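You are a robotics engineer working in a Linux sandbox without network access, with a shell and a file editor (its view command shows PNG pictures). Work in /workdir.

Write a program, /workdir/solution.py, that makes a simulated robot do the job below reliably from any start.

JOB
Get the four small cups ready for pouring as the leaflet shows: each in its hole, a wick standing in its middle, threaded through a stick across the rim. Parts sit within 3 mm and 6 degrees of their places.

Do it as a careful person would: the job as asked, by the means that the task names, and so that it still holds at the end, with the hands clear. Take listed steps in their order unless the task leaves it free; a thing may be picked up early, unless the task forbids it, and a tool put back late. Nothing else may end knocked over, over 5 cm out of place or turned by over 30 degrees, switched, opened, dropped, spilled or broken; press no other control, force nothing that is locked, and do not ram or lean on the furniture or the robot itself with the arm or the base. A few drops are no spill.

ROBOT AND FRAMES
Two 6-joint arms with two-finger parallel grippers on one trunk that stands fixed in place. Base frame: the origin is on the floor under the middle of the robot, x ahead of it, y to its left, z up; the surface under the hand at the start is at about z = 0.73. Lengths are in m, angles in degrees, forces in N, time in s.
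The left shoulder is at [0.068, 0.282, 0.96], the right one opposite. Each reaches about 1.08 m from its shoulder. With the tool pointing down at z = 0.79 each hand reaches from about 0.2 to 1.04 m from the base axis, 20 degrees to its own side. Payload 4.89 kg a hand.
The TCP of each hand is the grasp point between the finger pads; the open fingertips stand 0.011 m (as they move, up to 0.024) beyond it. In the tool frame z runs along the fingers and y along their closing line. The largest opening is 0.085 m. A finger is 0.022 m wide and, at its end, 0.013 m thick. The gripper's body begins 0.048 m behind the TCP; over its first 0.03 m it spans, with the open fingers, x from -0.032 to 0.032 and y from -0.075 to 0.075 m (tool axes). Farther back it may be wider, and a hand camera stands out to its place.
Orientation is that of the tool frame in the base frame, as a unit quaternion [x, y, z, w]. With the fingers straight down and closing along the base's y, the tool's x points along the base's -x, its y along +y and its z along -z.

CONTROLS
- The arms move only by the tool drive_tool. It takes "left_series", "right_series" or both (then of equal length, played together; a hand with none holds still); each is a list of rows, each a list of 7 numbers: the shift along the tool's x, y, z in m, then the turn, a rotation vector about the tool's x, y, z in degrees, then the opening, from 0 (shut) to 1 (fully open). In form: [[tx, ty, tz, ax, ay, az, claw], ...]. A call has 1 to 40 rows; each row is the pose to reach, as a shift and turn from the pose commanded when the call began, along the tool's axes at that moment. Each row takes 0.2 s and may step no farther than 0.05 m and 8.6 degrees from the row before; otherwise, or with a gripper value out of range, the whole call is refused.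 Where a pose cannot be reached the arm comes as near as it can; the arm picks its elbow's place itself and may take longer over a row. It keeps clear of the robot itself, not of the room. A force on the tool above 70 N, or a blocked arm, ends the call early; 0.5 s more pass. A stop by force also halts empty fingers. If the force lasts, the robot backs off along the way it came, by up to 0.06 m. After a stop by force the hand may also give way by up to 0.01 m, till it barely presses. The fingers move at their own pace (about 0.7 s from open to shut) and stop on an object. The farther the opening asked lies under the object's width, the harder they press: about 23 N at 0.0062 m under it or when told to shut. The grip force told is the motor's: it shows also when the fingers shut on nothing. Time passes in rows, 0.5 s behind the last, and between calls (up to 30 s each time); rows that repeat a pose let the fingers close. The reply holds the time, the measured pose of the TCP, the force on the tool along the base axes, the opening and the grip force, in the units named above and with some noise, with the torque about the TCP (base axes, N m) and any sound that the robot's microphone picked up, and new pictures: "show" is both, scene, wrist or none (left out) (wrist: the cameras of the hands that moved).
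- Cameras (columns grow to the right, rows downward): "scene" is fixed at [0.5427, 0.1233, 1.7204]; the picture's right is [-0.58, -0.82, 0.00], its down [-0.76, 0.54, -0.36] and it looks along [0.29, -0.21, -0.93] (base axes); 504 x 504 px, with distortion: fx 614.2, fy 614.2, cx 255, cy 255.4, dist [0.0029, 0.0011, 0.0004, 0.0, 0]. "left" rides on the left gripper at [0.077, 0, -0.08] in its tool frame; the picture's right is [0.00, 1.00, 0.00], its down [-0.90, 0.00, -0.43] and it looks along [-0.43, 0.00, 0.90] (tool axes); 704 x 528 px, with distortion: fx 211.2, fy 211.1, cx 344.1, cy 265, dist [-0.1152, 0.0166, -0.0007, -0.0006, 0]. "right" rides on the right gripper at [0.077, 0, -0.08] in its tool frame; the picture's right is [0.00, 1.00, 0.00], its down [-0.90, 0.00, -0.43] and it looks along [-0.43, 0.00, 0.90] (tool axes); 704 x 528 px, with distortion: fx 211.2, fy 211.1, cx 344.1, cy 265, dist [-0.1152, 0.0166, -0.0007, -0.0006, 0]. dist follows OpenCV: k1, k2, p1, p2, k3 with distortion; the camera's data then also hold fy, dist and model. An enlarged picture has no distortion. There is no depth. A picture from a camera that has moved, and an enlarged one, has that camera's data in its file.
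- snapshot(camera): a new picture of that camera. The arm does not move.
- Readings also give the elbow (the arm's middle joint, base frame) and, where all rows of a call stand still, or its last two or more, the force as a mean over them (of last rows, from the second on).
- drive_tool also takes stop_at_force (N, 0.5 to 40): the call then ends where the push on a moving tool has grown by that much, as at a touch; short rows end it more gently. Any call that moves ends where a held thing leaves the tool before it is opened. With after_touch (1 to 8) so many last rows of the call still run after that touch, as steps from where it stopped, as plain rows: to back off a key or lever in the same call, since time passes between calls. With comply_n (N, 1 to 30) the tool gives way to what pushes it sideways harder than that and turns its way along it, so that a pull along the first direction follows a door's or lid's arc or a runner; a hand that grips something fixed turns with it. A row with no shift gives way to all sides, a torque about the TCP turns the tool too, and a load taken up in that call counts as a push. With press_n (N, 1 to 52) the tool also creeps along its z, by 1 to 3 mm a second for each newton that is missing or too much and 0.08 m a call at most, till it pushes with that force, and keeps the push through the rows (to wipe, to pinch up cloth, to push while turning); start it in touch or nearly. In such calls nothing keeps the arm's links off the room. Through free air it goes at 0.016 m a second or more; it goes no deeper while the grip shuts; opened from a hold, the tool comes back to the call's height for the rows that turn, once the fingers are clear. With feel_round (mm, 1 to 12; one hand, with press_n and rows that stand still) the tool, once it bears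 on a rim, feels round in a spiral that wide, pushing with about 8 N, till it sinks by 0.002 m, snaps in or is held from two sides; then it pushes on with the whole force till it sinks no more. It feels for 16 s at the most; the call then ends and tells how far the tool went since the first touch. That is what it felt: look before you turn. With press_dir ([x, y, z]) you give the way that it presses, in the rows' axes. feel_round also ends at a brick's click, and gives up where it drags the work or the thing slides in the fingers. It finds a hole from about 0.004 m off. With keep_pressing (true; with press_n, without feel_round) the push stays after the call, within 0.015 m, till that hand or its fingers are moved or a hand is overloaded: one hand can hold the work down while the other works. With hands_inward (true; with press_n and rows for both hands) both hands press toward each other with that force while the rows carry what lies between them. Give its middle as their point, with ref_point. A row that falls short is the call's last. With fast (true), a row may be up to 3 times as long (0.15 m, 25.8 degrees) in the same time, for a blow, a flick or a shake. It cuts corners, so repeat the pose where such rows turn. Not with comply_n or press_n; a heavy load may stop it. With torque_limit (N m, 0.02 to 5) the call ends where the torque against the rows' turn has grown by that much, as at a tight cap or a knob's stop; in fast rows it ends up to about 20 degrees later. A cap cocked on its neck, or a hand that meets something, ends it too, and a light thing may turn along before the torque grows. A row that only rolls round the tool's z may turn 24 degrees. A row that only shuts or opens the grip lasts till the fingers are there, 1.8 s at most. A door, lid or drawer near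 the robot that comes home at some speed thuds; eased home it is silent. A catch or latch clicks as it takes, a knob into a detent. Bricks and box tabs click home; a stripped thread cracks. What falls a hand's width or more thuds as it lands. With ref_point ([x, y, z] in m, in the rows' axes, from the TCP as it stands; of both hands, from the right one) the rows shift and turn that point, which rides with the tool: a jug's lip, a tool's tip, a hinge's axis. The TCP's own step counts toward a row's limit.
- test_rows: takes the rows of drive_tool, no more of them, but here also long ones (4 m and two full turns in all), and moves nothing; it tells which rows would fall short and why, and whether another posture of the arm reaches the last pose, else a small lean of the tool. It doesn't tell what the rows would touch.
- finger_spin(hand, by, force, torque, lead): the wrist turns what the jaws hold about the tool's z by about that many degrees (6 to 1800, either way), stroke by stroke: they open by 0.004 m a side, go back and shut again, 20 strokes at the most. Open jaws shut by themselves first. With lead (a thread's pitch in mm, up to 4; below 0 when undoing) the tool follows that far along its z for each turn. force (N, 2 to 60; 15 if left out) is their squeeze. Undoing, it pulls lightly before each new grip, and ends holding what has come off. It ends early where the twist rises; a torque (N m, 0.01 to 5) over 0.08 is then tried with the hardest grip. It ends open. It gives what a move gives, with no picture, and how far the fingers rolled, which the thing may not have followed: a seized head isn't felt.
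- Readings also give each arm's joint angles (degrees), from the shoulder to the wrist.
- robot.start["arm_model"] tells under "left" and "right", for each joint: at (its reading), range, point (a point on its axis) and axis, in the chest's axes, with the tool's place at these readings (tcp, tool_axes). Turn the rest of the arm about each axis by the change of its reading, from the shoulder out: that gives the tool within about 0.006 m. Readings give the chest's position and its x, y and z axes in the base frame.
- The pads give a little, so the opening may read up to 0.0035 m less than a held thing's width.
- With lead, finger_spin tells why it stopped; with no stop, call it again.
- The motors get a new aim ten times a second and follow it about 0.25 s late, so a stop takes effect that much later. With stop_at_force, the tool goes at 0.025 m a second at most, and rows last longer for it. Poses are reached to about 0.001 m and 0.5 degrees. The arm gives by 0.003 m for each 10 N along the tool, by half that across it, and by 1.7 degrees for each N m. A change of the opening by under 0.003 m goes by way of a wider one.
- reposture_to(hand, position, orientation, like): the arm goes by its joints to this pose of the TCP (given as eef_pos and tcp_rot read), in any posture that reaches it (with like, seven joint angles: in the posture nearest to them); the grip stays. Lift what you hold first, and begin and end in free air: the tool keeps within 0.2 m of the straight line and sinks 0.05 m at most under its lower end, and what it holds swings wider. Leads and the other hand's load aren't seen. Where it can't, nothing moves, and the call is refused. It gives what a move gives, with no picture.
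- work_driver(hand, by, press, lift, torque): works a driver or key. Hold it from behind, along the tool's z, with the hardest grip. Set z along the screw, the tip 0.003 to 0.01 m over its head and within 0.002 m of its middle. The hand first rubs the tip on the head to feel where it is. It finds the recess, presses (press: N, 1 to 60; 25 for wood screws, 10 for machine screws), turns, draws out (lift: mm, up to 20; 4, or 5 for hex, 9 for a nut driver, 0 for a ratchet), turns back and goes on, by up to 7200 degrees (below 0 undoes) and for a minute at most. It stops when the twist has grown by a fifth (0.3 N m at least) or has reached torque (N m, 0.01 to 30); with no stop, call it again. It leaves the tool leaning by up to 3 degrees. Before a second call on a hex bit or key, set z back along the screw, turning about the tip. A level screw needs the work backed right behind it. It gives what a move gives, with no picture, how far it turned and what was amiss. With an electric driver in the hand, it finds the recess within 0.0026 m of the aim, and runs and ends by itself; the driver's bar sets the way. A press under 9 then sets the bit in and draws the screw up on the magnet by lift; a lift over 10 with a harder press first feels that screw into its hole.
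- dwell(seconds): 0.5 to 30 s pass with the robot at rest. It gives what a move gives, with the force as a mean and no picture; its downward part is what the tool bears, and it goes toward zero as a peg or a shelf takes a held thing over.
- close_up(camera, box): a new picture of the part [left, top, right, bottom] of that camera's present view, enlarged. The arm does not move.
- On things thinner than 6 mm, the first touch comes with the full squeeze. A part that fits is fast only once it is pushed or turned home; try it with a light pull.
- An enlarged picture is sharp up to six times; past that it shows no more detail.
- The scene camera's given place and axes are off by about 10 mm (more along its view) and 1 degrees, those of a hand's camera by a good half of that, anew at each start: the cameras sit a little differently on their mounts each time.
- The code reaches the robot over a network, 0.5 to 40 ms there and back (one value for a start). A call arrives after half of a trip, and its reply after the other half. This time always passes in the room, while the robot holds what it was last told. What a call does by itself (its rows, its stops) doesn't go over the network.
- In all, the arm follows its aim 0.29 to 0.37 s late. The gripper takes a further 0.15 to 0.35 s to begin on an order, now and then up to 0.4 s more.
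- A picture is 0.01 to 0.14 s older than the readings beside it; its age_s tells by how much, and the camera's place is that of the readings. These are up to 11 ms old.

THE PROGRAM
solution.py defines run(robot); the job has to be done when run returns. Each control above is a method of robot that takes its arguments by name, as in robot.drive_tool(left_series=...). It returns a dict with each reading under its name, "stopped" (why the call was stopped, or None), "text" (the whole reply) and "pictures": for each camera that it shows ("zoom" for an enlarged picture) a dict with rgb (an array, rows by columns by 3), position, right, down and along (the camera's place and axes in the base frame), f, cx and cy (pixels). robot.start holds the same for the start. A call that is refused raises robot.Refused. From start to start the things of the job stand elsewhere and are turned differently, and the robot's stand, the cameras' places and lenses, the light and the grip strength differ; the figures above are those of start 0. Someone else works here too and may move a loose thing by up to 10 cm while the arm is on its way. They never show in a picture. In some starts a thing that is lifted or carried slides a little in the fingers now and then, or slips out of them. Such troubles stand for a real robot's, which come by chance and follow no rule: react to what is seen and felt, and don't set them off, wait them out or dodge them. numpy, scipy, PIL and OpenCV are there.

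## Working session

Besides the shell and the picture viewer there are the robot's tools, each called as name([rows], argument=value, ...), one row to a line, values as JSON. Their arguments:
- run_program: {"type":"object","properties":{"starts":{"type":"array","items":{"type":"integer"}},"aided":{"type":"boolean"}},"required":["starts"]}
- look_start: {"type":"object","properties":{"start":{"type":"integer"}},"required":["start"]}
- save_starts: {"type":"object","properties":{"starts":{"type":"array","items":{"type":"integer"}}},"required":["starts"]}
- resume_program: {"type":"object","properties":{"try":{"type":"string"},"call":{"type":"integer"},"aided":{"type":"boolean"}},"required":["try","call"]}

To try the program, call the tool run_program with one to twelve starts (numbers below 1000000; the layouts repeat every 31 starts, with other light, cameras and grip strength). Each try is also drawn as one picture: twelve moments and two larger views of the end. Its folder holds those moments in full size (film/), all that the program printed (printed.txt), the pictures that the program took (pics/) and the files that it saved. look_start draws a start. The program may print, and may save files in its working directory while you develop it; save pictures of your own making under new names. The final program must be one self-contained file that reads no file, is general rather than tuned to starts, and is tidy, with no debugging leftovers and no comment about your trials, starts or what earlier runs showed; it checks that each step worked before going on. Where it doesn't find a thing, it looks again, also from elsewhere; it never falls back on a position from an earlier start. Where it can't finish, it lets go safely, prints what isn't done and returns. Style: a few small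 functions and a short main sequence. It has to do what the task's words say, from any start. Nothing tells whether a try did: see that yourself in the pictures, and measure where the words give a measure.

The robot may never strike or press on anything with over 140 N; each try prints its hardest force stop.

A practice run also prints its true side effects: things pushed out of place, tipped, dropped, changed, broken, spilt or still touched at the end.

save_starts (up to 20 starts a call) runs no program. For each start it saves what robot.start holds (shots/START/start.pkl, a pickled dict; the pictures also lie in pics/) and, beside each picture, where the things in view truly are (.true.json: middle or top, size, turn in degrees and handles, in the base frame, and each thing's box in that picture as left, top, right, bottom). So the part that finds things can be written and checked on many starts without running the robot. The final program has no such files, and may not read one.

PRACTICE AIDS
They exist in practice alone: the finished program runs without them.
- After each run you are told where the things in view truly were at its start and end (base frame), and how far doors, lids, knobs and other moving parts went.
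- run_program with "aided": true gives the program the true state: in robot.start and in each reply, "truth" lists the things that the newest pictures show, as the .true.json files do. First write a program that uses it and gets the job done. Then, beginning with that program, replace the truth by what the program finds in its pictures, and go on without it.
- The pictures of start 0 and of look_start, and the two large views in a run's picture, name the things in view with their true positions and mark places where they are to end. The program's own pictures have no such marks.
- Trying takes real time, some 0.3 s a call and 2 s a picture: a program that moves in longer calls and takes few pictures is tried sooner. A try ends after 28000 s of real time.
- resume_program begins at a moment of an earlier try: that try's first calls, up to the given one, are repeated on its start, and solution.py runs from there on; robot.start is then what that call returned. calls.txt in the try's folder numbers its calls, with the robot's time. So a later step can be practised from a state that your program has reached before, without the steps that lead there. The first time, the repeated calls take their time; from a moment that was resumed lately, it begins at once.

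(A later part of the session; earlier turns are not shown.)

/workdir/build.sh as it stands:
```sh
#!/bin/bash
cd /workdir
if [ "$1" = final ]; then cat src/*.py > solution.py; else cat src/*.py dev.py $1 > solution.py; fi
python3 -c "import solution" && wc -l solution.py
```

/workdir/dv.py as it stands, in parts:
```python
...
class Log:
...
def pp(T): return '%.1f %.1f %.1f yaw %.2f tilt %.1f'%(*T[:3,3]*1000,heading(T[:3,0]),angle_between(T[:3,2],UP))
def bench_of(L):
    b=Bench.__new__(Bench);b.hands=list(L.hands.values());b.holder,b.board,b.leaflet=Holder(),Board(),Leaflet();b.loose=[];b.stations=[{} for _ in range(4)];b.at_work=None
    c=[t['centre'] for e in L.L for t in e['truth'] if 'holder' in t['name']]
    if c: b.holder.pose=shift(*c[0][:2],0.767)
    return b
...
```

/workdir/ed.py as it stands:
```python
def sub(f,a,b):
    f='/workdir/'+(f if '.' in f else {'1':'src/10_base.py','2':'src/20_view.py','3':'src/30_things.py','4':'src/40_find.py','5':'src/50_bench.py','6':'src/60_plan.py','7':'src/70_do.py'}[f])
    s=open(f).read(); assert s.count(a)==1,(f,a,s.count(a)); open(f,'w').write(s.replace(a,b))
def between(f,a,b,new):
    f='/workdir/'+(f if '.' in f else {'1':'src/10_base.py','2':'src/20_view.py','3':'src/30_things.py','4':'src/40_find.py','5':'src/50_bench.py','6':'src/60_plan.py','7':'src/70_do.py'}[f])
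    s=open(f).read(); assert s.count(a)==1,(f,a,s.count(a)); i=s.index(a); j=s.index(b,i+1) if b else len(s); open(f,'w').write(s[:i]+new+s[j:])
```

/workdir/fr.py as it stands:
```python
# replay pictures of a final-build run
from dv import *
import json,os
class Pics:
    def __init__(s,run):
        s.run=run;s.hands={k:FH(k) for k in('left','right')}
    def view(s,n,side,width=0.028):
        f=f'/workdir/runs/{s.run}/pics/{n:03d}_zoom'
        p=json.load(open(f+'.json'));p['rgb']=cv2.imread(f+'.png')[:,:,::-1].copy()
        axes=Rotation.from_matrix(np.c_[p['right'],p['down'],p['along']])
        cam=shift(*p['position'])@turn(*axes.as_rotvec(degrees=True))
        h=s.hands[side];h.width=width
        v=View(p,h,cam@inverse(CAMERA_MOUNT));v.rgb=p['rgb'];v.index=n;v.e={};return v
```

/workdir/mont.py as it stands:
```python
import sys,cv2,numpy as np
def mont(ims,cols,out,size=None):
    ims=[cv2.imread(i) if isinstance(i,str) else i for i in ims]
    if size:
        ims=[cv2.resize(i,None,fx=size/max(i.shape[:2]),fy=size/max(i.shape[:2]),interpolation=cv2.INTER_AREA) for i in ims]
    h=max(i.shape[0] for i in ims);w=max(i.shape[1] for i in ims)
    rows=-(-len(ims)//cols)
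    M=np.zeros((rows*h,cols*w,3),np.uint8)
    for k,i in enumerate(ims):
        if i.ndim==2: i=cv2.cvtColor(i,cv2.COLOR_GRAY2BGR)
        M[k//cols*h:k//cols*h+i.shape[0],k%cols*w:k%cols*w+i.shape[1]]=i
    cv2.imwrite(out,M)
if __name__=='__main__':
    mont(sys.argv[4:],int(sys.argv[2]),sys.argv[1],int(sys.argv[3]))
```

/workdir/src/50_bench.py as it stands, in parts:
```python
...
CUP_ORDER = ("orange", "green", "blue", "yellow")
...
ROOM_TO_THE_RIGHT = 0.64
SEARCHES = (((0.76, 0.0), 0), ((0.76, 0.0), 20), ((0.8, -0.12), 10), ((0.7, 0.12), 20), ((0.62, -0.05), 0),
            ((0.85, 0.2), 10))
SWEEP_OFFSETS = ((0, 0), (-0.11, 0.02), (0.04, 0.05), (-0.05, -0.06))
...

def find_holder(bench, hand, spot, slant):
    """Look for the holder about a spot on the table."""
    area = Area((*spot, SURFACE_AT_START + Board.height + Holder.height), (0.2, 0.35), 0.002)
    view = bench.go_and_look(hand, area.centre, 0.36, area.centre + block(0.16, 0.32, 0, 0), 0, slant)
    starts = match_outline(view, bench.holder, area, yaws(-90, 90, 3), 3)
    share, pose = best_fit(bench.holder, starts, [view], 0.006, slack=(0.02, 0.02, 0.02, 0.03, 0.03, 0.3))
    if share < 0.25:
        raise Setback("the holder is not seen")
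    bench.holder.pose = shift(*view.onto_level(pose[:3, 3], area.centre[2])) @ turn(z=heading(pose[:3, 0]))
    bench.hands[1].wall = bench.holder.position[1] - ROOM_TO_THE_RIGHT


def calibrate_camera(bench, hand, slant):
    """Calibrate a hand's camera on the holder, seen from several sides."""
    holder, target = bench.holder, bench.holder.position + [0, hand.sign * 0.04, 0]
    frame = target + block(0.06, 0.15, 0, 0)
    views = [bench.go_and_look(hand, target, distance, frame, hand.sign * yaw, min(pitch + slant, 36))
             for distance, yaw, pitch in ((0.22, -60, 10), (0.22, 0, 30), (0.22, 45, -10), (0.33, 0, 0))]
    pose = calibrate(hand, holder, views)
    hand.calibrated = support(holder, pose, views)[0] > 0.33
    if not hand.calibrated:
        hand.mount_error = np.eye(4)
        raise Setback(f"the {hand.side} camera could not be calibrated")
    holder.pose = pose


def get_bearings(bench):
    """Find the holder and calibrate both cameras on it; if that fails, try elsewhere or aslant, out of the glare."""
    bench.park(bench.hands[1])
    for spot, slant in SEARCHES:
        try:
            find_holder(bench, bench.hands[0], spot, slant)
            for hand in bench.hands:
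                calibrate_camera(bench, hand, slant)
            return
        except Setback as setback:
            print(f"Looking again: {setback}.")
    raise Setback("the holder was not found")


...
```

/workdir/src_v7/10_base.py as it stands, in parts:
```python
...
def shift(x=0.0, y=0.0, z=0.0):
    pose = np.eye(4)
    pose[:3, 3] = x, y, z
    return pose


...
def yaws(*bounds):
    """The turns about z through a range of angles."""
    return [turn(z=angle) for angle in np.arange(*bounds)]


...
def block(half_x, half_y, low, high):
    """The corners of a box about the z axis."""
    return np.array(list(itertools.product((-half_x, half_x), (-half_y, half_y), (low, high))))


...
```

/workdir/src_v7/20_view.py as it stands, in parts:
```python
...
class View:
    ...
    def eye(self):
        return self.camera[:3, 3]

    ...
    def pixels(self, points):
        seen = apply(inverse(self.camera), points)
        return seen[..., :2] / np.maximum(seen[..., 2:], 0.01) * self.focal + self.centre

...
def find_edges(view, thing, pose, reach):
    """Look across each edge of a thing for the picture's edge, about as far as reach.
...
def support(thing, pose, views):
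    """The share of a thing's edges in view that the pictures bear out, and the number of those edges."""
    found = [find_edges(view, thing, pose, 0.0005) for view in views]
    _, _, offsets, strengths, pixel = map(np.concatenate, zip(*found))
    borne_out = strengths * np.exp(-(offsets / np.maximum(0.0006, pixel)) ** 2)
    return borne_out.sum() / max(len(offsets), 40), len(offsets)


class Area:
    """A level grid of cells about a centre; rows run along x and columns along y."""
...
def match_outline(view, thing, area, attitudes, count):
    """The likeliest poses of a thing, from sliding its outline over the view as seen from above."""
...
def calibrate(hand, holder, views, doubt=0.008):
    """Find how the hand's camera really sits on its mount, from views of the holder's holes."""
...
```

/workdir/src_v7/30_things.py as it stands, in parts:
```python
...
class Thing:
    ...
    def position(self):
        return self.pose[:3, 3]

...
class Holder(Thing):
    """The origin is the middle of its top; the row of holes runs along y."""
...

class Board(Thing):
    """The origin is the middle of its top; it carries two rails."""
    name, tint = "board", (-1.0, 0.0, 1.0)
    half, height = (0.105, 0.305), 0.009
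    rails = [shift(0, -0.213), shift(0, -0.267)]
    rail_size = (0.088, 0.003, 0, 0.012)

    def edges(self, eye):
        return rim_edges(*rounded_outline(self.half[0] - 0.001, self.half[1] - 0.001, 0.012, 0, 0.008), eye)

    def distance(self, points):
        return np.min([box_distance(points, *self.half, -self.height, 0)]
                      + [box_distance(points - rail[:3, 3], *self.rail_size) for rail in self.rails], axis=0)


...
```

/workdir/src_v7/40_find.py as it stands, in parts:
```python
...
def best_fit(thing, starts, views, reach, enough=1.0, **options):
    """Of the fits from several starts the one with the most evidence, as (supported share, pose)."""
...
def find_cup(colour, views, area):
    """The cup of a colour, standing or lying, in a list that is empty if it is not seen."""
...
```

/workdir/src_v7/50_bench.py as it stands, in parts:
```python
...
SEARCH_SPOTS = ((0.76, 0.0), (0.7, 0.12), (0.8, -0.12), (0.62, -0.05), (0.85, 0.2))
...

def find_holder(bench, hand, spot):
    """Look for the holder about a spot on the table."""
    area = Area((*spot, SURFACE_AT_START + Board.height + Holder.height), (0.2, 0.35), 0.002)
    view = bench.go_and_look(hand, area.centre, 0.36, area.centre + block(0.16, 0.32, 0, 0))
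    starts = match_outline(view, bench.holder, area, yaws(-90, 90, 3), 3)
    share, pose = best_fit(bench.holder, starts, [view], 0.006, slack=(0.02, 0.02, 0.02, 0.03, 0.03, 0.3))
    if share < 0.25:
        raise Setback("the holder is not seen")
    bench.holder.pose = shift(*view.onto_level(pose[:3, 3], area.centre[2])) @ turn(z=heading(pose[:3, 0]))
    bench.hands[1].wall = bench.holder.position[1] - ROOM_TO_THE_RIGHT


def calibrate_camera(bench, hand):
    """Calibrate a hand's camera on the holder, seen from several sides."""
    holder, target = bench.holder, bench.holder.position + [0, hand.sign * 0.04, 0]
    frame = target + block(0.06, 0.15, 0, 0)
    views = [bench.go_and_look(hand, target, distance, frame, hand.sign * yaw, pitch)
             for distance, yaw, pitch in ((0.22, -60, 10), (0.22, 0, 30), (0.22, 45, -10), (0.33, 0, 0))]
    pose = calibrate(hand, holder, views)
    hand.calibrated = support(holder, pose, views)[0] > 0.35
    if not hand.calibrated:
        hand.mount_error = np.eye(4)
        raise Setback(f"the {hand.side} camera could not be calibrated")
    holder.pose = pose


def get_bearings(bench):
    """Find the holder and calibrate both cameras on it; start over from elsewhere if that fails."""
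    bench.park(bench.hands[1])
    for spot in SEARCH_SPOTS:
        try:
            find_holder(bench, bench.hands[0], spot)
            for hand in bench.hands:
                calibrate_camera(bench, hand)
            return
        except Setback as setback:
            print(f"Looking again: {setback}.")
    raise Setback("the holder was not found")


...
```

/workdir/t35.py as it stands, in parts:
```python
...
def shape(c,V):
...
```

run_program(starts=[1016,82,38,52], aided=true)

```text
start 1016: the program ran to its end; ended at 89 s after 48 calls; force stops 0; side effects: none; picture: runs/030_start1016/film.png
truly, at the start (base frame, m): small paper cup middle [0.845, -0.097, 0.77], turned 0.0 degrees; long wick middle [0.72, 0.195, 0.784], turned 0.0 degrees; drilled craft stick middle [0.692, -0.374, 0.74], turned 25.0 degrees; small paper cup middle [0.845, 0.069, 0.77], turned 40.0 degrees; long wick middle [0.763, 0.147, 0.784], turned 0.0 degrees; drilled craft stick middle [0.906, -0.277, 0.738], turned 38.0 degrees; small paper cup middle [0.88, -0.187, 0.77], turned 34.0 degrees; long wick middle [0.806, 0.195, 0.784], turned 0.0 degrees; drilled craft stick middle [0.809, -0.31, 0.752], turned -90.0 degrees; small paper cup middle [0.845, -0.014, 0.77], turned 120.0 degrees; long wick middle [0.849, 0.147, 0.784], turned 0.0 degrees; drilled craft stick middle [0.946, -0.377, 0.732], turned 141.0 degrees; polka dot cup holder middle [0.737, -0.055, 0.753], turned -90.0 degrees; cup board middle [0.785, -0.07, 0.74], turned -90.0 degrees
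truly, at the end (base frame, m): small paper cup middle [0.845, -0.097, 0.77], turned 0.0 degrees; long wick middle [0.72, 0.195, 0.784], turned 0.0 degrees; drilled craft stick middle [0.692, -0.374, 0.74], turned 25.0 degrees; small paper cup middle [0.845, 0.069, 0.77], turned 40.0 degrees; long wick middle [0.763, 0.147, 0.784], turned 0.0 degrees; drilled craft stick middle [0.906, -0.277, 0.738], turned 38.0 degrees; small paper cup middle [0.88, -0.187, 0.77], turned 34.0 degrees; long wick middle [0.806, 0.195, 0.784], turned 0.0 degrees; drilled craft stick middle [0.809, -0.31, 0.752], turned -90.0 degrees; small paper cup middle [0.845, -0.014, 0.77], turned 120.0 degrees; long wick middle [0.849, 0.147, 0.784], turned 0.0 degrees; drilled craft stick middle [0.946, -0.377, 0.732], turned 141.0 degrees
SEARCH (0.76, 0.0) 0
Looking again the holder is not seen 0.15813681716991607
SEARCH (0.76, 0.0) 20
Looking again the holder is not seen 0.22720087806022704
SEARCH (0.8, -0.12) 10
  holder 0.38 (733.0 -52.3 767.0 y0.5 t0.0)
  cal left (737.0 -54.7 766.9 y-0.1 t0.0) 0.52 [-2.8  0.6  2.4] [-0.2 -0.1  0.6]
  cal right (737.3 -55.1 767.7 y0.2 t0.0) 0.46 [ 3.3 -2.  -8. ] [ 0.2  0.6 -0.7]
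SEARCH (0.7, 0.12) 20
  holder 0.37 (736.0 -52.5 767.0 y0.1 t0.0)
  cal left (737.3 -54.8 767.7 y0.0 t0.0) 0.51 [-3.2  1.5  2.1] [-0.2  0.   0.5]
  cal right (736.8 -55.5 768.0 y-0.1 t0.0) 0.36 [ 4.1 -1.1 -8.1] [ 0.4  0.3 -0.5]
Not done: the cup at the orange cup's hole.
Not done: the wick at the orange cup's hole.
Not done: the stick at the orange cup's hole.
Not done: the cup at the green cup's hole.
Not done: the wick at the green cup's hole.
Not done: the stick at the green cup's hole.
Not done: the cup at the blue cup's hole.
Not done: the wick at the blue cup's hole.
Not done: the stick at the blue cup's hole.
Not done: the cup at the yellow cup's hole.
Not done: the wick at the yellow cup's hole.
Not done: the stick at the yellow cup's hole.
real 105 cpu 10 clock 89 calls 48 pictures 20

start 82: the program ran to its end; ended at 133 s after 67 calls; force stops 0; side effects: none; picture: runs/030_start82/film.png
truly, at the start (base frame, m): small paper cup middle [0.895, -0.146, 0.77], turned 0.0 degrees; long wick middle [0.77, 0.145, 0.784], turned 0.0 degrees; drilled craft stick middle [0.777, -0.47, 0.732], turned 54.0 degrees; small paper cup middle [0.895, 0.02, 0.77], turned 40.0 degrees; long wick middle [0.813, 0.097, 0.784], turned 0.0 degrees; drilled craft stick middle [0.918, -0.422, 0.74], turned 61.0 degrees; small paper cup middle [0.935, -0.245, 0.77], turned 155.0 degrees; long wick middle [0.856, 0.145, 0.784], turned 0.0 degrees; drilled craft stick middle [0.828, -0.356, 0.74], turned -177.0 degrees; small paper cup middle [0.895, -0.063, 0.77], turned 120.0 degrees; long wick middle [0.899, 0.097, 0.784], turned 0.0 degrees; drilled craft stick middle [0.97, -0.369, 0.737], turned 154.0 degrees; polka dot cup holder middle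 [0.787, -0.105, 0.753], turned -90.0 degrees; cup board middle [0.835, -0.12, 0.74], turned -90.0 degrees
truly, at the end (base frame, m): small paper cup middle [0.895, -0.146, 0.77], turned 0.0 degrees; long wick middle [0.77, 0.145, 0.784], turned 0.0 degrees; drilled craft stick middle [0.777, -0.47, 0.732], turned 54.0 degrees; small paper cup middle [0.895, 0.02, 0.77], turned 40.0 degrees; long wick middle [0.813, 0.097, 0.784], turned 0.0 degrees; drilled craft stick middle [0.918, -0.422, 0.74], turned 61.0 degrees; small paper cup middle [0.935, -0.245, 0.77], turned 155.0 degrees; long wick middle [0.856, 0.145, 0.784], turned 0.0 degrees; drilled craft stick middle [0.828, -0.356, 0.74], turned -177.0 degrees; small paper cup middle [0.895, -0.063, 0.77], turned 120.0 degrees; long wick middle [0.899, 0.097, 0.784], turned 0.0 degrees; drilled craft stick middle [0.97, -0.369, 0.737], turned 154.0 degrees
SEARCH (0.76, 0.0) 0
  holder 0.25 (782.3 -97.5 767.0 y-0.4 t0.0)
  cal left (786.5 -104.6 766.7 y-0.2 t0.0) 0.43 [-2.7  3.9 -5.9] [-0.1 -0.1 -0.1]
  cal right (786.9 -104.7 766.9 y0.0 t0.0) 0.48 [3.2 4.9 0.9] [-0.1 -0.3 -0.3]
SEARCH (0.76, 0.0) 20
  holder 0.29 (781.6 -97.5 767.0 y-0.2 t0.0)
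  cal left (786.5 -105.5 764.9 y-0.4 t0.0) 0.36 [-2.4  2.2 -5. ] [-0.2 -0.4 -0. ]
  cal right (786.7 -104.6 767.6 y-0.0 t0.0) 0.38 [2.6 5.4 0.3] [-0.1 -0.1 -0.2]
SEARCH (0.8, -0.12) 10
  holder 0.30 (783.1 -100.6 767.0 y-0.2 t0.0)
  cal left (786.9 -104.9 766.7 y-0.1 t0.0) 0.36 [-2.3  4.  -5.7] [-0.2 -0.2 -0.2]
  cal right (787.0 -104.6 766.5 y-0.1 t0.0) 0.40 [3.2 4.3 1. ] [-0.2 -0.3 -0.2]
SEARCH (0.7, 0.12) 20
Looking again the holder is not seen 0.2220761624953574
Not done: the cup at the orange cup's hole.
Not done: the wick at the orange cup's hole.
Not done: the stick at the orange cup's hole.
Not done: the cup at the green cup's hole.
Not done: the wick at the green cup's hole.
Not done: the stick at the green cup's hole.
Not done: the cup at the blue cup's hole.
Not done: the wick at the blue cup's hole.
Not done: the stick at the blue cup's hole.
Not done: the cup at the yellow cup's hole.
Not done: the wick at the yellow cup's hole.
Not done: the stick at the yellow cup's hole.
real 153 cpu 11 clock 133 calls 67 pictures 28

start 38: the program ran to its end; ended at 160 s after 84 calls; force stops 0; side effects: none; picture: runs/030_start38/film.png
truly, at the start (base frame, m): small paper cup middle [0.845, -0.047, 0.77], turned 0.0 degrees; long wick middle [0.72, 0.245, 0.784], turned 0.0 degrees; drilled craft stick middle [0.679, -0.308, 0.74], turned 175.0 degrees; small paper cup middle [0.845, 0.119, 0.77], turned 40.0 degrees; long wick middle [0.763, 0.197, 0.784], turned 0.0 degrees; drilled craft stick middle [0.693, -0.258, 0.74], turned -17.0 degrees; small paper cup middle [0.923, -0.142, 0.761], turned -113.0 degrees; long wick middle [0.806, 0.245, 0.784], turned 0.0 degrees; drilled craft stick middle [0.917, -0.279, 0.732],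 turned -106.0 degrees; small paper cup middle [0.845, 0.036, 0.77], turned 120.0 degrees; long wick middle [0.849, 0.197, 0.784], turned 0.0 degrees; drilled craft stick middle [0.895, -0.245, 0.739], turned 48.0 degrees; polka dot cup holder middle [0.737, -0.005, 0.753], turned -90.0 degrees
truly, at the end (base frame, m): small paper cup middle [0.845, -0.047, 0.77], turned 0.0 degrees; long wick middle [0.72, 0.245, 0.784], turned 0.0 degrees; drilled craft stick middle [0.679, -0.308, 0.74], turned 175.0 degrees; small paper cup middle [0.845, 0.119, 0.77], turned 40.0 degrees; long wick middle [0.763, 0.197, 0.784], turned 0.0 degrees; drilled craft stick middle [0.693, -0.258, 0.74], turned -17.0 degrees; small paper cup middle [0.923, -0.142, 0.761], turned -113.0 degrees; long wick middle [0.806, 0.245, 0.784], turned 0.0 degrees; drilled craft stick middle [0.917, -0.279, 0.732], turned -106.0 degrees; small paper cup middle [0.845, 0.036, 0.77], turned 120.0 degrees; long wick middle [0.849, 0.197, 0.784], turned 0.0 degrees; drilled craft stick middle [0.895, -0.245, 0.739], turned 48.0 degrees; door middle [0.05, -0.672, 0.999], turned to 0.0 degrees (shut 0.0, open 100.0)
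truly, parts that move: door turns from 0 (shut) to 100 (open) degrees: 0 at the start, 0 to 0 on the way, 0 at the end
SEARCH (0.76, 0.0) 0
  holder 0.49 (740.4 -0.7 767.0 y0.1 t0.0)
  cal left (736.6 -4.9 766.7 y-0.1 t0.0) 0.47 [-1.3 -3.3 -5.3] [-0.1 -0.4 -0. ]
  cal right (736.7 -4.8 766.8 y0.0 t0.0) 0.59 [ 3.5 -0.3  9.2] [-0.   1.2 -0.3]
SEARCH (0.76, 0.0) 20
  holder 0.28 (741.6 -0.9 767.0 y-0.1 t0.0)
  cal left (736.7 -4.6 767.1 y-0.2 t0.0) 0.39 [-1.2 -3.2 -5.9] [-0.2 -0.4  0.1]
  cal right (736.8 -5.2 767.7 y-0.0 t0.0) 0.52 [3.6 0.5 8.4] [-0.1  1.1 -0.2]
SEARCH (0.8, -0.12) 10
  holder 0.41 (741.5 -2.1 767.0 y0.2 t0.0)
  cal left (736.7 -4.7 766.6 y-0.2 t0.0) 0.46 [-0.8 -4.1 -5.5] [-0.3 -0.4 -0. ]
  cal right (736.8 -4.5 766.7 y-0.1 t0.0) 0.58 [ 3.8 -0.2  9.4] [-0.   1.1 -0.2]
SEARCH (0.7, 0.12) 20
  holder 0.39 (740.1 0.8 767.0 y-0.3 t0.0)
  cal left (737.0 -4.7 767.0 y-0.1 t0.0) 0.38 [-1.5 -3.  -5.6] [-0.1 -0.3  0. ]
  cal right (736.9 -5.0 767.5 y-0.1 t0.0) 0.52 [3.9 0.7 9. ] [ 0.1  1.  -0.2]
Not done: the cup at the orange cup's hole.
Not done: the wick at the orange cup's hole.
Not done: the stick at the orange cup's hole.
Not done: the cup at the green cup's hole.
Not done: the wick at the green cup's hole.
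Not done: the stick at the green cup's hole.
Not done: the cup at the blue cup's hole.
Not done: the wick at the blue cup's hole.
Not done: the stick at the blue cup's hole.
Not done: the cup at the yellow cup's hole.
Not done: the wick at the yellow cup's hole.
Not done: the stick at the yellow cup's hole.
real 180 cpu 13 clock 160 calls 84 pictures 36

start 52: the program ran to its end; ended at 160 s after 84 calls; force stops 0; side effects: none; picture: runs/030_start52/film.png
truly, at the start (base frame, m): small paper cup middle [0.885, -0.067, 0.77], turned -21.0 degrees; long wick middle [0.72, 0.245, 0.784], turned 0.0 degrees; drilled craft stick middle [0.713, -0.26, 0.752], turned -90.0 degrees; small paper cup middle [0.845, 0.12, 0.77], turned 40.0 degrees; long wick middle [0.763, 0.197, 0.784], turned 0.0 degrees; drilled craft stick middle [0.74, -0.343, 0.737], turned -141.0 degrees; small paper cup middle [0.855, -0.164, 0.77], turned 148.0 degrees; long wick middle [0.806, 0.245, 0.784], turned 0.0 degrees; drilled craft stick middle [0.814, -0.348, 0.737], turned 112.0 degrees; small paper cup middle [0.845, 0.037, 0.77], turned 120.0 degrees; long wick middle [0.849, 0.197, 0.784], turned 0.0 degrees; drilled craft stick middle [0.947, -0.314, 0.732], turned 22.0 degrees; polka dot cup holder middle [0.737, -0.005, 0.753], turned -90.0 degrees; cup board middle [0.785, -0.02, 0.74], turned -90.0 degrees
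truly, at the end (base frame, m): small paper cup middle [0.885, -0.067, 0.77], turned -21.0 degrees; long wick middle [0.72, 0.245, 0.784], turned 0.0 degrees; drilled craft stick middle [0.713, -0.26, 0.752], turned -90.0 degrees; small paper cup middle [0.845, 0.12, 0.77], turned 40.0 degrees; long wick middle [0.763, 0.197, 0.784], turned 0.0 degrees; drilled craft stick middle [0.74, -0.343, 0.737], turned -141.0 degrees; small paper cup middle [0.855, -0.164, 0.77], turned 148.0 degrees; long wick middle [0.806, 0.245, 0.784], turned 0.0 degrees; drilled craft stick middle [0.814, -0.348, 0.737], turned 112.0 degrees; small paper cup middle [0.845, 0.037, 0.77], turned 120.0 degrees; long wick middle [0.849, 0.197, 0.784], turned 0.0 degrees; drilled craft stick middle [0.947, -0.314, 0.732], turned 22.0 degrees; door middle [0.05, -0.672, 0.999], turned to 0.0 degrees (shut 0.0, open 100.0)
truly, parts that move: door turns from 0 (shut) to 100 (open) degrees: 0 at the start, 0 to 0 on the way, 0 at the end
SEARCH (0.76, 0.0) 0
  holder 0.71 (737.6 -17.6 767.0 y0.1 t0.0)
  cal left (736.9 -5.1 767.3 y0.1 t0.0) 0.76 [ 6.2 -2.6 12.1] [0.3 0.9 0.4]
  cal right (737.1 -4.8 767.2 y0.3 t0.0) 0.51 [ 4.9 -4.6 -6.6] [-0.6 -0.2  0.1]
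SEARCH (0.76, 0.0) 20
  holder 0.73 (737.8 -17.6 767.0 y-0.2 t0.0)
  cal left (736.9 -4.9 766.9 y-0.1 t0.0) 0.77 [ 6.5 -3.3 12.2] [0.2 0.8 0.5]
  cal right (737.0 -5.0 767.2 y0.2 t0.0) 0.51 [ 4.3 -4.  -6.8] [-0.5 -0.2  0.2]
SEARCH (0.8, -0.12) 10
  holder 0.72 (736.0 -13.6 767.0 y0.0 t0.0)
  cal left (736.8 -4.9 767.2 y0.0 t0.0) 0.75 [ 6.4 -2.8 12.2] [0.3 0.8 0.4]
  cal right (736.7 -4.8 766.6 y0.3 t0.0) 0.49 [ 4.5 -4.8 -6.2] [-0.6 -0.2  0.1]
SEARCH (0.7, 0.12) 20
  holder 0.74 (741.4 -23.1 767.0 y-0.3 t0.0)
  cal left (736.7 -5.1 767.2 y-0.1 t0.0) 0.77 [ 6.5 -3.1 12. ] [0.2 0.7 0.5]
  cal right (737.1 -5.0 766.5 y0.2 t0.0) 0.49 [ 3.7 -4.4 -6.1] [-0.5 -0.1  0.2]
Not done: the cup at the orange cup's hole.
Not done: the wick at the orange cup's hole.
Not done: the stick at the orange cup's hole.
Not done: the cup at the green cup's hole.
Not done: the wick at the green cup's hole.
Not done: the stick at the green cup's hole.
Not done: the cup at the blue cup's hole.
Not done: the wick at the blue cup's hole.
Not done: the stick at the blue cup's hole.
Not done: the cup at the yellow cup's hole.
Not done: the wick at the yellow cup's hole.
Not done: the stick at the yellow cup's hole.
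real 188 cpu 13 clock 160 calls 84 pictures 36
```

```bash
cd /workdir; cat > t40.py <<'E'
from dv import *
ims=[]
for run,ks,y,x in(('030_start82',(1,2,3,4),-0.105,0.787),('030_start1016',(7,8,9,10),-0.055,0.737),('030_start52',(5,6,7,8),-0.005,0.737)):
    L=Log(run);H=Holder(shift(x,y,0.767));V=[L[k] for k in ks];h=V[0].hand;h.mount_error=np.eye(4);p=calibrate(h,H,V)
    for v in V:
        pts,n,off,st,px=find_edges(v,H,p,0.0005);good=st*np.exp(-(off/np.maximum(.0006,px))**2)
        im=v.rgb[:,:,::-1].copy()
        for u,g in zip(v.pixels(pts),good): cv2.circle(im,tuple(int(round(a*16)) for a in u),24,(0,int(200*g),int(255*(1-g))),-1,cv2.LINE_AA,4)
        ims.append(im);print(run,v.index,'%.2f st %.2f'%(good.mean(),st.mean()))
mont(ims,4,'v/a.png',480)
E
python3 t40.py
```

```text
030_start82 1 0.30 st 0.40
030_start82 2 0.47 st 0.56
030_start82 3 0.40 st 0.47
030_start82 4 0.57 st 0.62
030_start1016 7 0.42 st 0.54
030_start1016 8 0.25 st 0.32
030_start1016 9 0.55 st 0.64
030_start1016 10 0.61 st 0.69
030_start52 5 0.40 st 0.60
030_start52 6 0.59 st 0.72
030_start52 7 0.58 st 0.79
030_start52 8 0.47 st 0.64
```

View /workdir/v/a.png

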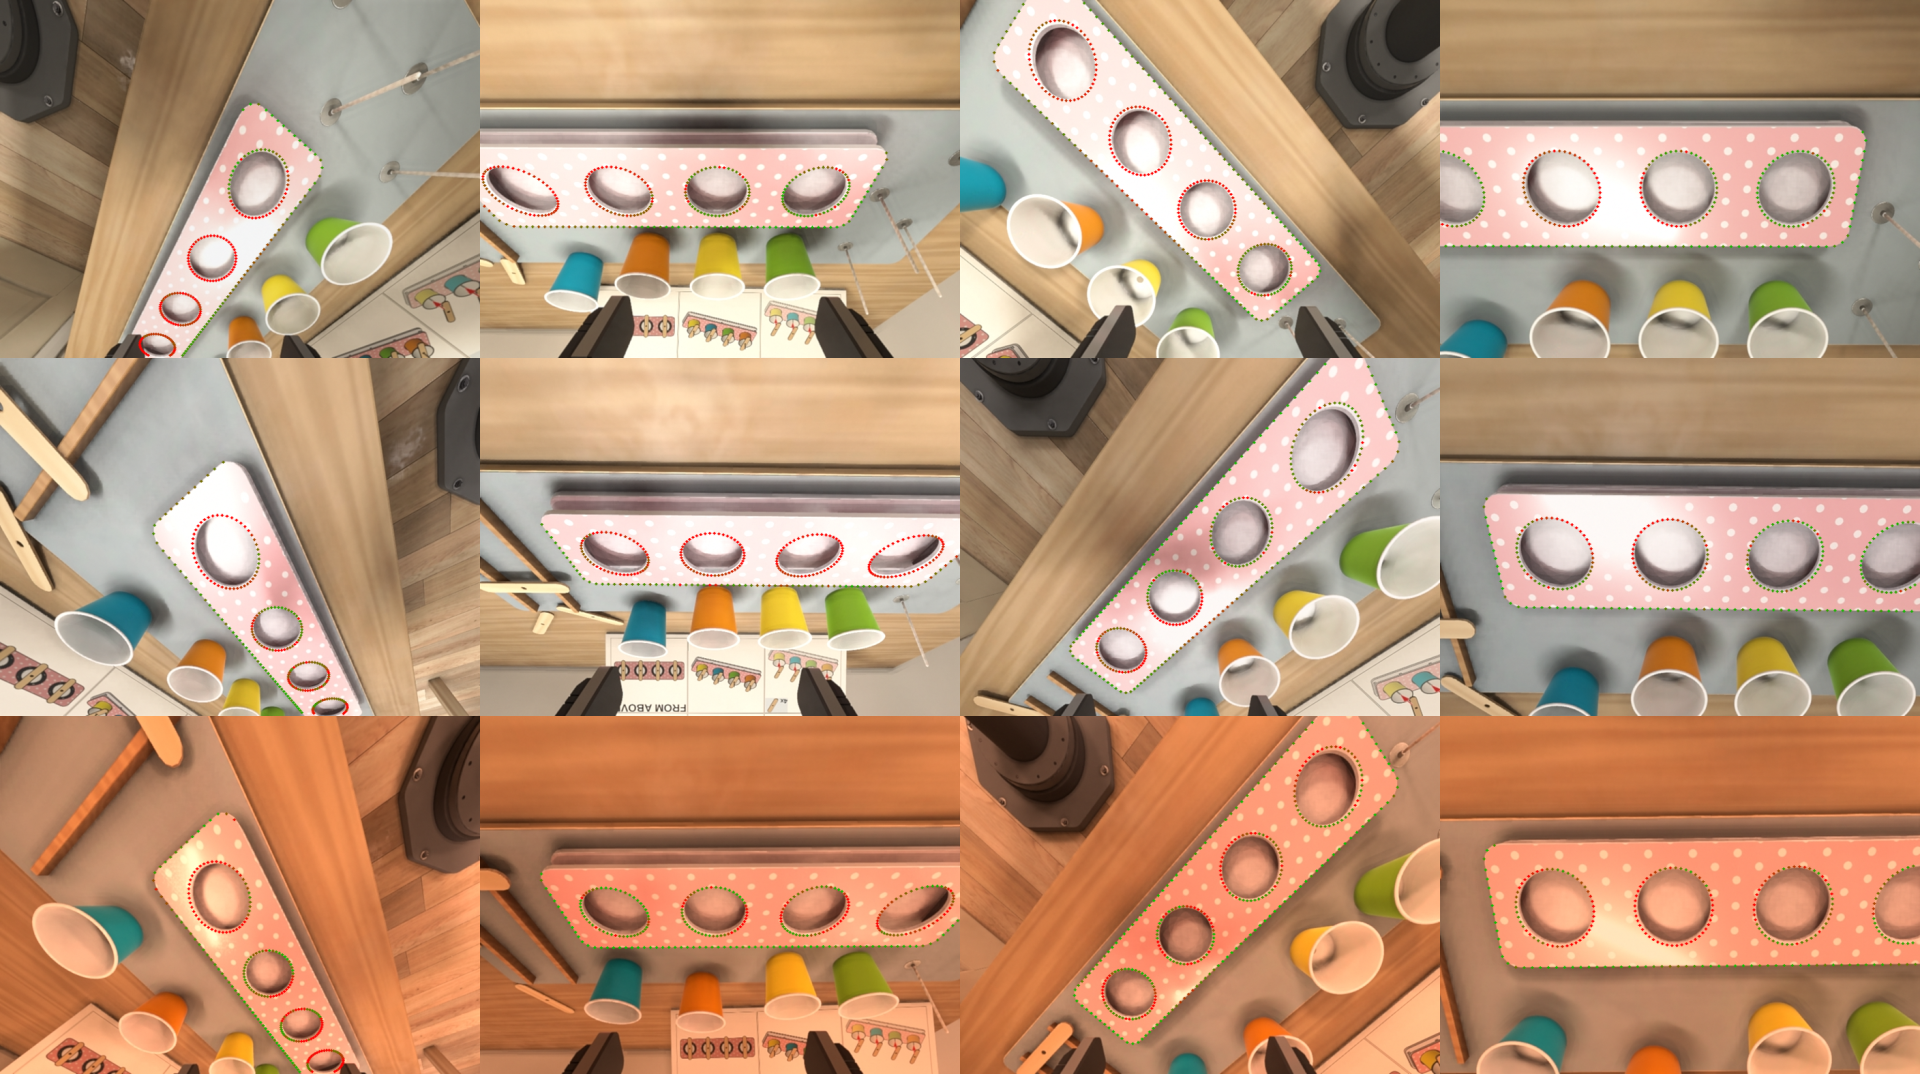

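```bash
cd /workdir; python3 - <<'E'
from ed import *
sub('5','SEARCHES = (((0.76, 0.0), 0), ((0.76, 0.0), 20), ((0.8, -0.12), 10), ((0.7, 0.12), 20), ((0.62, -0.05), 0),\n            ((0.85, 0.2), 10))','SEARCH_SPOTS = ((0.76, 0.0), (0.8, -0.12), (0.7, 0.12), (0.62, -0.05), (0.85, 0.2))')
sub('5','''def find_holder(bench, hand, spot, slant):''','''def find_holder(bench, hand, spot):''')
sub('5','area.centre + block(0.16, 0.32, 0, 0), 0, slant)','area.centre + block(0.16, 0.32, 0, 0))')
sub('5','def calibrate_camera(bench, hand, slant):','def calibrate_camera(bench, hand):')
sub('5','hand.sign * yaw, min(pitch + slant, 36))','hand.sign * yaw, pitch)')
sub('5','views)[0] > 0.33\n','views)[0] > 0.27\n')
sub('5','''    """Find the holder and calibrate both cameras on it; if that fails, try elsewhere or aslant, out of the glare."""''','''    """Find the holder and calibrate both cameras on it; start over from elsewhere if that fails."""''')
sub('5','''    for spot, slant in SEARCHES:
        try:
            find_holder(bench, bench.hands[0], spot, slant)
            for hand in bench.hands:
                calibrate_camera(bench, hand, slant)''','''    for spot in SEARCH_SPOTS:
        try:
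            find_holder(bench, bench.hands[0], spot)
            for hand in bench.hands:
                calibrate_camera(bench, hand)''')
sub('5','''    starts = match_outline(view, bench.holder, area, yaws(-90, 90, 3), 3)
    share, pose = best_fit(bench.holder, starts,''','''    starts = match_outline(view, PaleHolder(), area, yaws(-90, 90, 3), 3)
    share, pose = best_fit(PaleHolder(), starts,''')
sub('3','''class Board(Thing):''','''class PaleHolder(Holder):
    """The holder told from its surroundings by its brightness too, for where glare washes out its pink."""
    tint = (1.0, -0.4, 0.0)


class Board(Thing):''')
E
sed -i 's/Holder: .holder., Board/Holder: "holder", PaleHolder: "holder", Board/' dev.py; ./build.sh
cat > t41.py <<'E'
# support of calibrations from wrong starts
from dv import *
for run,ks,y,x in(('030_start82',(1,2,3,4),-0.105,0.787),('030_start52',(1,2,3,4),-0.005,0.737)):
    L=Log(run);V=[L[k] for k in ks];h=V[0].hand
    for d in((0,0),(.012,0),(0,.016),(.02,.02),(0,.04),(.04,0),(0,.083),(.1,0),(0,-.166)):
        H=Holder(shift(x+d[0],y+d[1],0.767));h.mount_error=np.eye(4);p=calibrate(h,H,V);print(run,d,'%.2f'%support(H,p,V)[0],pp(p),h.mount_error[:3,3]*1000)
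E
python3 t41.py
```

```text
1866 solution.py
030_start82 (0, 0) 0.43 786.5 -104.6 766.7 yaw -0.20 tilt 0.0 [-2.69  3.95 -5.95]
030_start82 (0.012, 0) 0.43 786.5 -104.6 766.7 yaw -0.21 tilt 0.0 [-2.75  3.95 -5.97]
030_start82 (0, 0.016) 0.43 786.5 -104.6 766.7 yaw -0.21 tilt 0.0 [-2.74  3.93 -5.97]
030_start82 (0.02, 0.02) 0.43 786.5 -104.6 766.7 yaw -0.19 tilt 0.0 [-2.71  3.95 -5.95]
030_start82 (0, 0.04) 0.16 787.0 -72.5 767.3 yaw -0.00 tilt 0.0 [-2.93  4.9  -5.76]
030_start82 (0.04, 0) 0.04 833.8 -104.5 779.5 yaw 5.76 tilt 0.0 [ 2.12  2.82 -7.14]
030_start82 (0, 0.083) 0.32 786.9 -21.6 766.6 yaw -0.31 tilt 0.0 [-2.66  3.7  -5.44]
030_start82 (0.1, 0) 0.06 896.8 -108.6 773.0 yaw 7.51 tilt 0.0 [-0.54  3.29 -5.94]
030_start82 (0, -0.166) 0.27 784.7 -270.3 763.3 yaw -0.10 tilt 0.0 [-6.36 -1.12 -5.64]
030_start52 (0, 0) 0.77 736.9 -5.1 767.3 yaw 0.10 tilt 0.0 [ 6.17 -2.63 12.14]
030_start52 (0.012, 0) 0.76 736.9 -5.1 767.4 yaw 0.08 tilt 0.0 [ 6.17 -2.6  12.12]
030_start52 (0, 0.016) 0.77 736.9 -5.1 767.4 yaw 0.09 tilt 0.0 [ 6.18 -2.59 12.13]
030_start52 (0.02, 0.02) 0.77 736.9 -5.1 767.3 yaw 0.08 tilt 0.0 [ 6.19 -2.61 12.14]
030_start52 (0, 0.04) 0.23 736.9 57.5 767.4 yaw 0.09 tilt 0.0 [ 6.01 -2.15 12.02]
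030_start52 (0.04, 0) 0.04 781.8 5.5 751.5 yaw 3.44 tilt 0.0 [ 4.9  -7.    6.67]
030_start52 (0, 0.083) 0.62 736.8 77.9 767.3 yaw 0.04 tilt 0.0 [ 6.16 -2.81 12.33]
030_start52 (0.1, 0) 0.06 847.3 2.2 757.5 yaw -0.23 tilt 0.0 [ 6.6  -0.03 -9.39]
030_start52 (0, -0.166) 0.74 737.9 -171.0 767.8 yaw 0.32 tilt 0.0 [ 6.43 -2.11 11.95]
```

```bash
cd /workdir; cat > t42.py <<'E'
# colour casts: the board's colour in the fourth calibration view of each camera
from fr import *
R=[]
for run in sorted(os.listdir('runs')):
    if run[:3] not in('021','025','026','027','028','029') or not os.path.exists(f'runs/{run}/pics/004_zoom.json'): continue
    P=Pics(run);fs=sorted(int(os.path.basename(f).split('_')[0]) for f in glob.glob(f'runs/{run}/pics/*_zoom.json'));k=3 if '1016' in run else 1
    row=[]
    for side,n in(('left',fs[k+3]),('right',fs[k+7])):
        v=P.view(n,side,0.085);sg=1 if side=='left' else -1
        c=v.eye+[0.07,-sg*0.04,0];pts=np.array([[c[0]+0.058,c[1]+y,0.739] for y in np.linspace(-.1,.1,30)]+[[c[0]+0.06,c[1]+y,0.739] for y in np.linspace(-.1,.1,30)])
        u=v.pixels(pts).round().astype(int);u=u[(u[:,0]>=0)&(u[:,0]<v.rgb.shape[1])&(u[:,1]<v.rgb.shape[0])]
        col=np.median(v.rgb[u[:,1],u[:,0]],0);row.append((col[0]/col[1],col[2]/col[1],col[1]))
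    R.append((run,row))
for run,row in sorted(R,key=lambda r:-max(abs(np.log(x[0]/x[1])) for x in r[1])): print(run,np.array(row).ravel())
E
python3 t42.py
```

```text
028_start52 [  0.99   0.9  111.     1.42   0.73 113.  ]
029_start1022 [  0.98   0.98 125.     1.32   1.01 157.  ]
025_start82 [  1.12   0.96 226.     1.03   0.91 138.  ]
025_start92 [  1.04   0.93 126.5    1.06   0.91 139.5 ]
026_start38 [  1.04   0.91 147.     0.98   0.93 122.5 ]
028_start54 [  1.08   0.95 114.     1.05   1.   142.5 ]
029_start1023 [  0.98   0.97 111.     1.06   0.94 131.  ]
027_start104 [  1.09   0.97 234.5    1.     0.96 120.  ]
026_start104 [  1.09   0.97 234.5    0.98   0.94 122.5 ]
028_start39 [  0.93   1.04 137.5    0.93   1.02 134.5 ]
028_start63 [  1.05   0.95 121.     1.03   0.94 140.  ]
025_start73 [  1.09   0.99 208.5    0.94   0.99 152.5 ]
029_start1020 [  0.97   1.07 136.     0.98   1.05 164.  ]
029_start1018 [  1.     0.92 123.5    1.03   0.94 119.  ]
027_start57 [  0.93   1.01 134.     0.99   0.96 142.  ]
029_start1014 [  1.02   0.97 129.5    1.04   0.96 136.5 ]
028_start58 [  1.03   0.95 119.     0.97   0.98 123.  ]
027_start56 [  1.     1.01 114.     0.95   1.03 117.  ]
029_start1013 [  1.     1.02 130.     0.97   1.04 112.  ]
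026_start40 [  0.98   1.01 161.     0.97   1.03 158.  ]
029_start1015 [  1.01   0.97 149.5    1.03   0.97 125.  ]
027_start46 [  0.97   1.02 104.     1.     0.95 119.  ]
029_start1021 [  1.01   0.98 151.     1.     0.95 153.  ]
029_start1016 [  1.02   0.97 140.     1.02   0.97 134.5 ]
026_start50 [  1.     0.96 119.     1.     0.95 118.  ]
028_start55 [  1.     0.96 116.5    0.99   1.02 153.  ]
027_start44 [  1.     0.97 119.     0.99   0.98 147.  ]
029_start1019 [  0.98   1.01 143.     0.97   1.   150.  ]
025_start80 [  0.99   0.98 117.5    0.96   0.98 166.  ]
028_start59 [  1.02   1.02 130.     1.02   0.99 164.  ]
028_start62 [  0.99   1.01 119.     0.99   0.99 131.  ]
029_start1017 [  1.01   1.01 134.5    1.     1.01 141.5 ]
027_start47 [  1.     1.   129.     1.01   1.   153.  ]
```

```bash
cd /workdir; python3 - <<'E'
import glob,cv2,numpy as np,pickle
from mont import mont
R=[]
for f in sorted(glob.glob('shots/*/pics/000_*.png'))+sorted(glob.glob('runs/0[12]*/pics/000_*.png')):
    if 'scene' in f: continue
    im=cv2.imread(f).astype(float);m=im.reshape(-1,3).mean(0);R.append((m[2]/m[1],m[0]/m[1],m[1],f))
R=list({(round(r[0],2),round(r[1],2),round(r[2])):r for r in R}.values())
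a=np.log([r[:2] for r in R]);a-=np.median(a,0);o=np.argsort(-np.hypot(*a.T));print(len(R))
for k in o[:12]: print(np.exp(a[k]).round(2),round(R[k][2]),R[k][3])
mont([R[k][3] for k in o[:8]],4,'v/a.png',400)
E
```

```text
134
[1.39 0.78] 115 runs/028_start52/pics/000_right.png
[1.06 0.9 ] 104 shots/25/pics/000_left.png
[0.95 1.1 ] 119 shots/23/pics/000_right.png
[1.06 0.92] 133 runs/026_start38/pics/000_left.png
[1.04 0.91] 98 runs/029_start1012/pics/000_right.png
[0.93 1.06] 117 shots/31/pics/000_right.png
[1.08 0.95] 107 runs/029_start1023/pics/000_right.png
[0.95 1.07] 128 shots/37/pics/000_right.png
[1.04 0.93] 103 runs/029_start1012/pics/000_left.png
[0.97 1.07] 124 runs/029_start1020/pics/000_left.png
[1.05 0.94] 130 shots/2/pics/000_left.png
[0.99 1.08] 130 shots/23/pics/000_left.png
```

View /workdir/v/a.png

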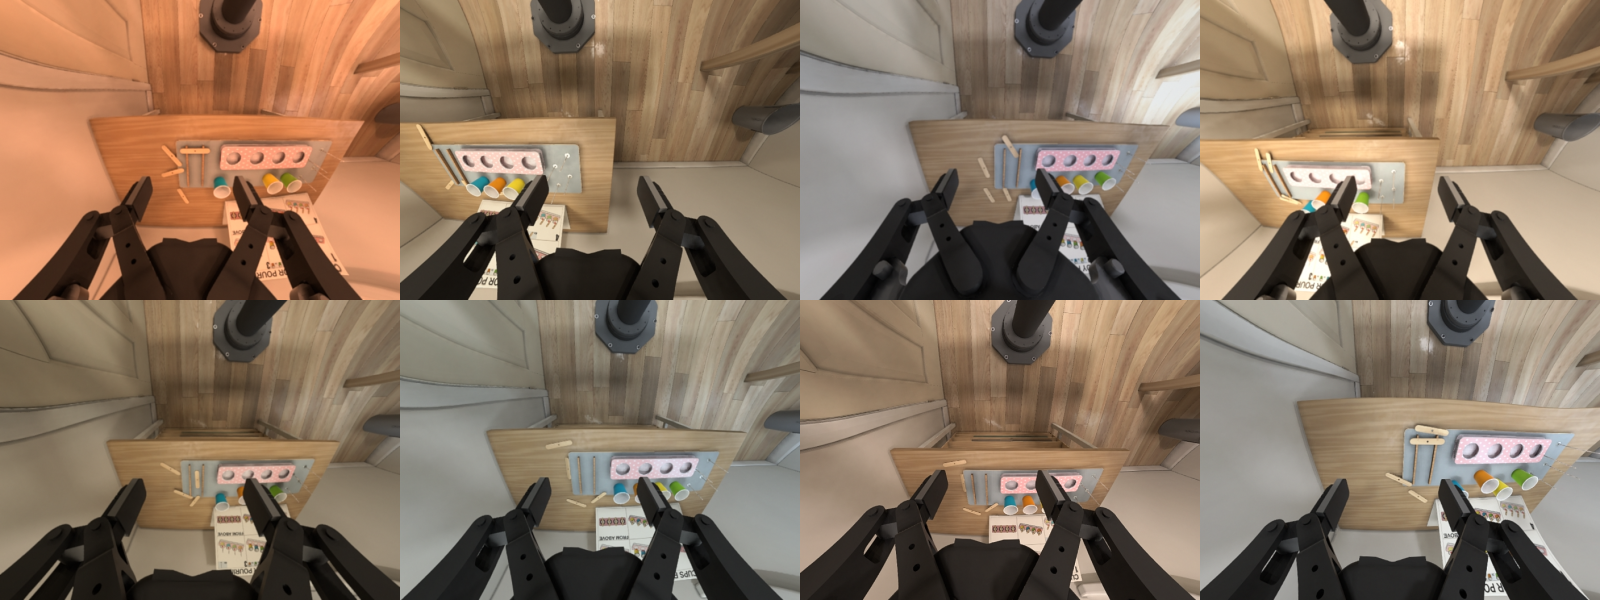

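```bash
cd /workdir; python3 - <<'E'
import glob,cv2,numpy as np,pickle
np.set_printoptions(precision=2,suppress=True)
R=[]
for f in sorted(glob.glob('shots/*/pics/000_*.png'))+sorted(glob.glob('runs/0[12]*/pics/000_*.png')):
    if 'scene' in f: continue
    im=cv2.imread(f)[:,:,::-1].astype(float);m=im.reshape(-1,3).mean(0);h,w=im.shape[:2];g=im[-h//8:,w*2//5:w*3//5].mean((0,1));R.append((m[0]/m[1],m[2]/m[1],g[0]/g[1],g[2]/g[1],g[1],f))
R=list({(round(r[0],2),round(r[1],2),round(r[4])):r for r in R}.values())
a=np.array([r[:5] for r in R]);print(np.median(a,0),a.std(0),a.min(0),a.max(0));d=a[:,2:4]/a[:,:2];print(d.mean(0),d.std(0))
for r in R:
    if 'start52' in r[5]: print(np.array(r[:5]))
E
```

```text
[ 1.11  0.86  1.08  0.91 29.7 ] [ 0.05  0.03  0.06  0.05 11.57] [ 1.03  0.68  0.99  0.66 15.98] [  1.55   0.95   1.62   1.02 100.92]
[0.97 1.05] [0.02 0.02]
[ 1.09  0.84  1.03  0.89 74.23]
[ 1.55  0.68  1.62  0.66 31.28]
```

```bash
cd /workdir; cat > t43.py <<'E'
from dv import *
import os
from multiprocessing import Pool
def cast_of(run,side):
    im=cv2.imread(f'runs/{run}/pics/000_{side}.png')[:,:,::-1].astype(float);h,w=im.shape[:2];g=im[-h//8:,w*2//5:w*3//5].mean((0,1))/[1.08,1,.91];return np.float32(g/g.mean())
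def recol(v,gain,cast):
    rgb=np.clip(v.rgb*np.float32(gain),0,255)/np.float32(cast);w=copy.copy(v);w.image=cv2.GaussianBlur(rgb/np.float32(np.percentile(rgb,70)+1),(0,0),0.7);return w
def one(run):
    L=Log(run);V=L[9:21];V=V[:3]+V[6:9]+V[3:6]+V[9:];b=bench_of(L);area=Area(np.r_[b.holder.position[:2]+[0.09,-0.09],0.73],(0.24,0.5),0.001)
    ref=None;out=[]
    for gains in({},{'right':(1.39,1,.78)},{'left':(1.39,1,.78)},{'right':(.75,1,1.3)}):
        for wb in(0,1):
            W=[recol(v,gains.get(v.hand.side,(1,1,1)),cast_of(run,v.hand.side)*gains.get(v.hand.side,(1,1,1)) if wb else (1,1,1)) for v in V]
            r=[find_cup(c,W,area) for c in CUP_ORDER];ref=ref or r
            out.append(''.join('-' if not x else 'o' if np.linalg.norm(x[0].middle-y[0].middle)<0.005 else 'X' for x,y in zip(r,ref)))
    return run,out
if __name__=='__main__':
    L=Log('030_start52');V=L[5:9];h=V[0].hand
    for c in((1,1,1),cast_of('030_start52','right')):
        H=Holder(shift(0.737,-0.005,0.767));h.mount_error=np.eye(4);W=[recol(v,(1,1,1),c) for v in V];p=calibrate(h,H,W);print(c,'%.2f'%support(H,p,W)[0],pp(p),h.mount_error[:3,3]*1000)
    with Pool(2) as p:
        for r in p.imap(one,['028_start54','028_start55','028_start59','026_start38','025_start82','027_start44']): print(r,flush=True)
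E
time python3 t43.py
```

```text
(1, 1, 1) 0.52 737.0 -4.8 767.1 yaw 0.32 tilt 0.0 [ 4.94 -4.72 -6.56]
[1.39 0.93 0.68] 0.45 737.1 -4.9 767.2 yaw 0.44 tilt 0.0 [ 4.45 -4.5  -6.46]
('028_start54', ['oooo', 'oooo', 'oooo', 'oooo', 'oooo', 'oooo', 'oooo', 'oooo'])
('028_start55', ['oooo', 'oooo', 'oooo', 'oooo', 'oooo', 'oooo', 'oooo', 'oooo'])
('028_start59', ['oooo', 'oooo', 'oooo', 'oooo', 'oooX', 'oooo', 'oooo', 'oooo'])
('026_start38', ['oooo', 'oooo', 'oooo', 'oooo', 'oooo', 'oooo', 'oooo', 'oooo'])
('025_start82', ['oooo', 'oooo', 'oooo', 'oooo', 'oooo', 'oooo', 'oooo', 'oooo'])
('027_start44', ['oooo', 'oooo', 'oooo', 'oooo', 'oooo', 'oooo', 'oooo', 'oooo'])
real	4m45.532s
user	9m4.736s
sys	0m3.967s
```

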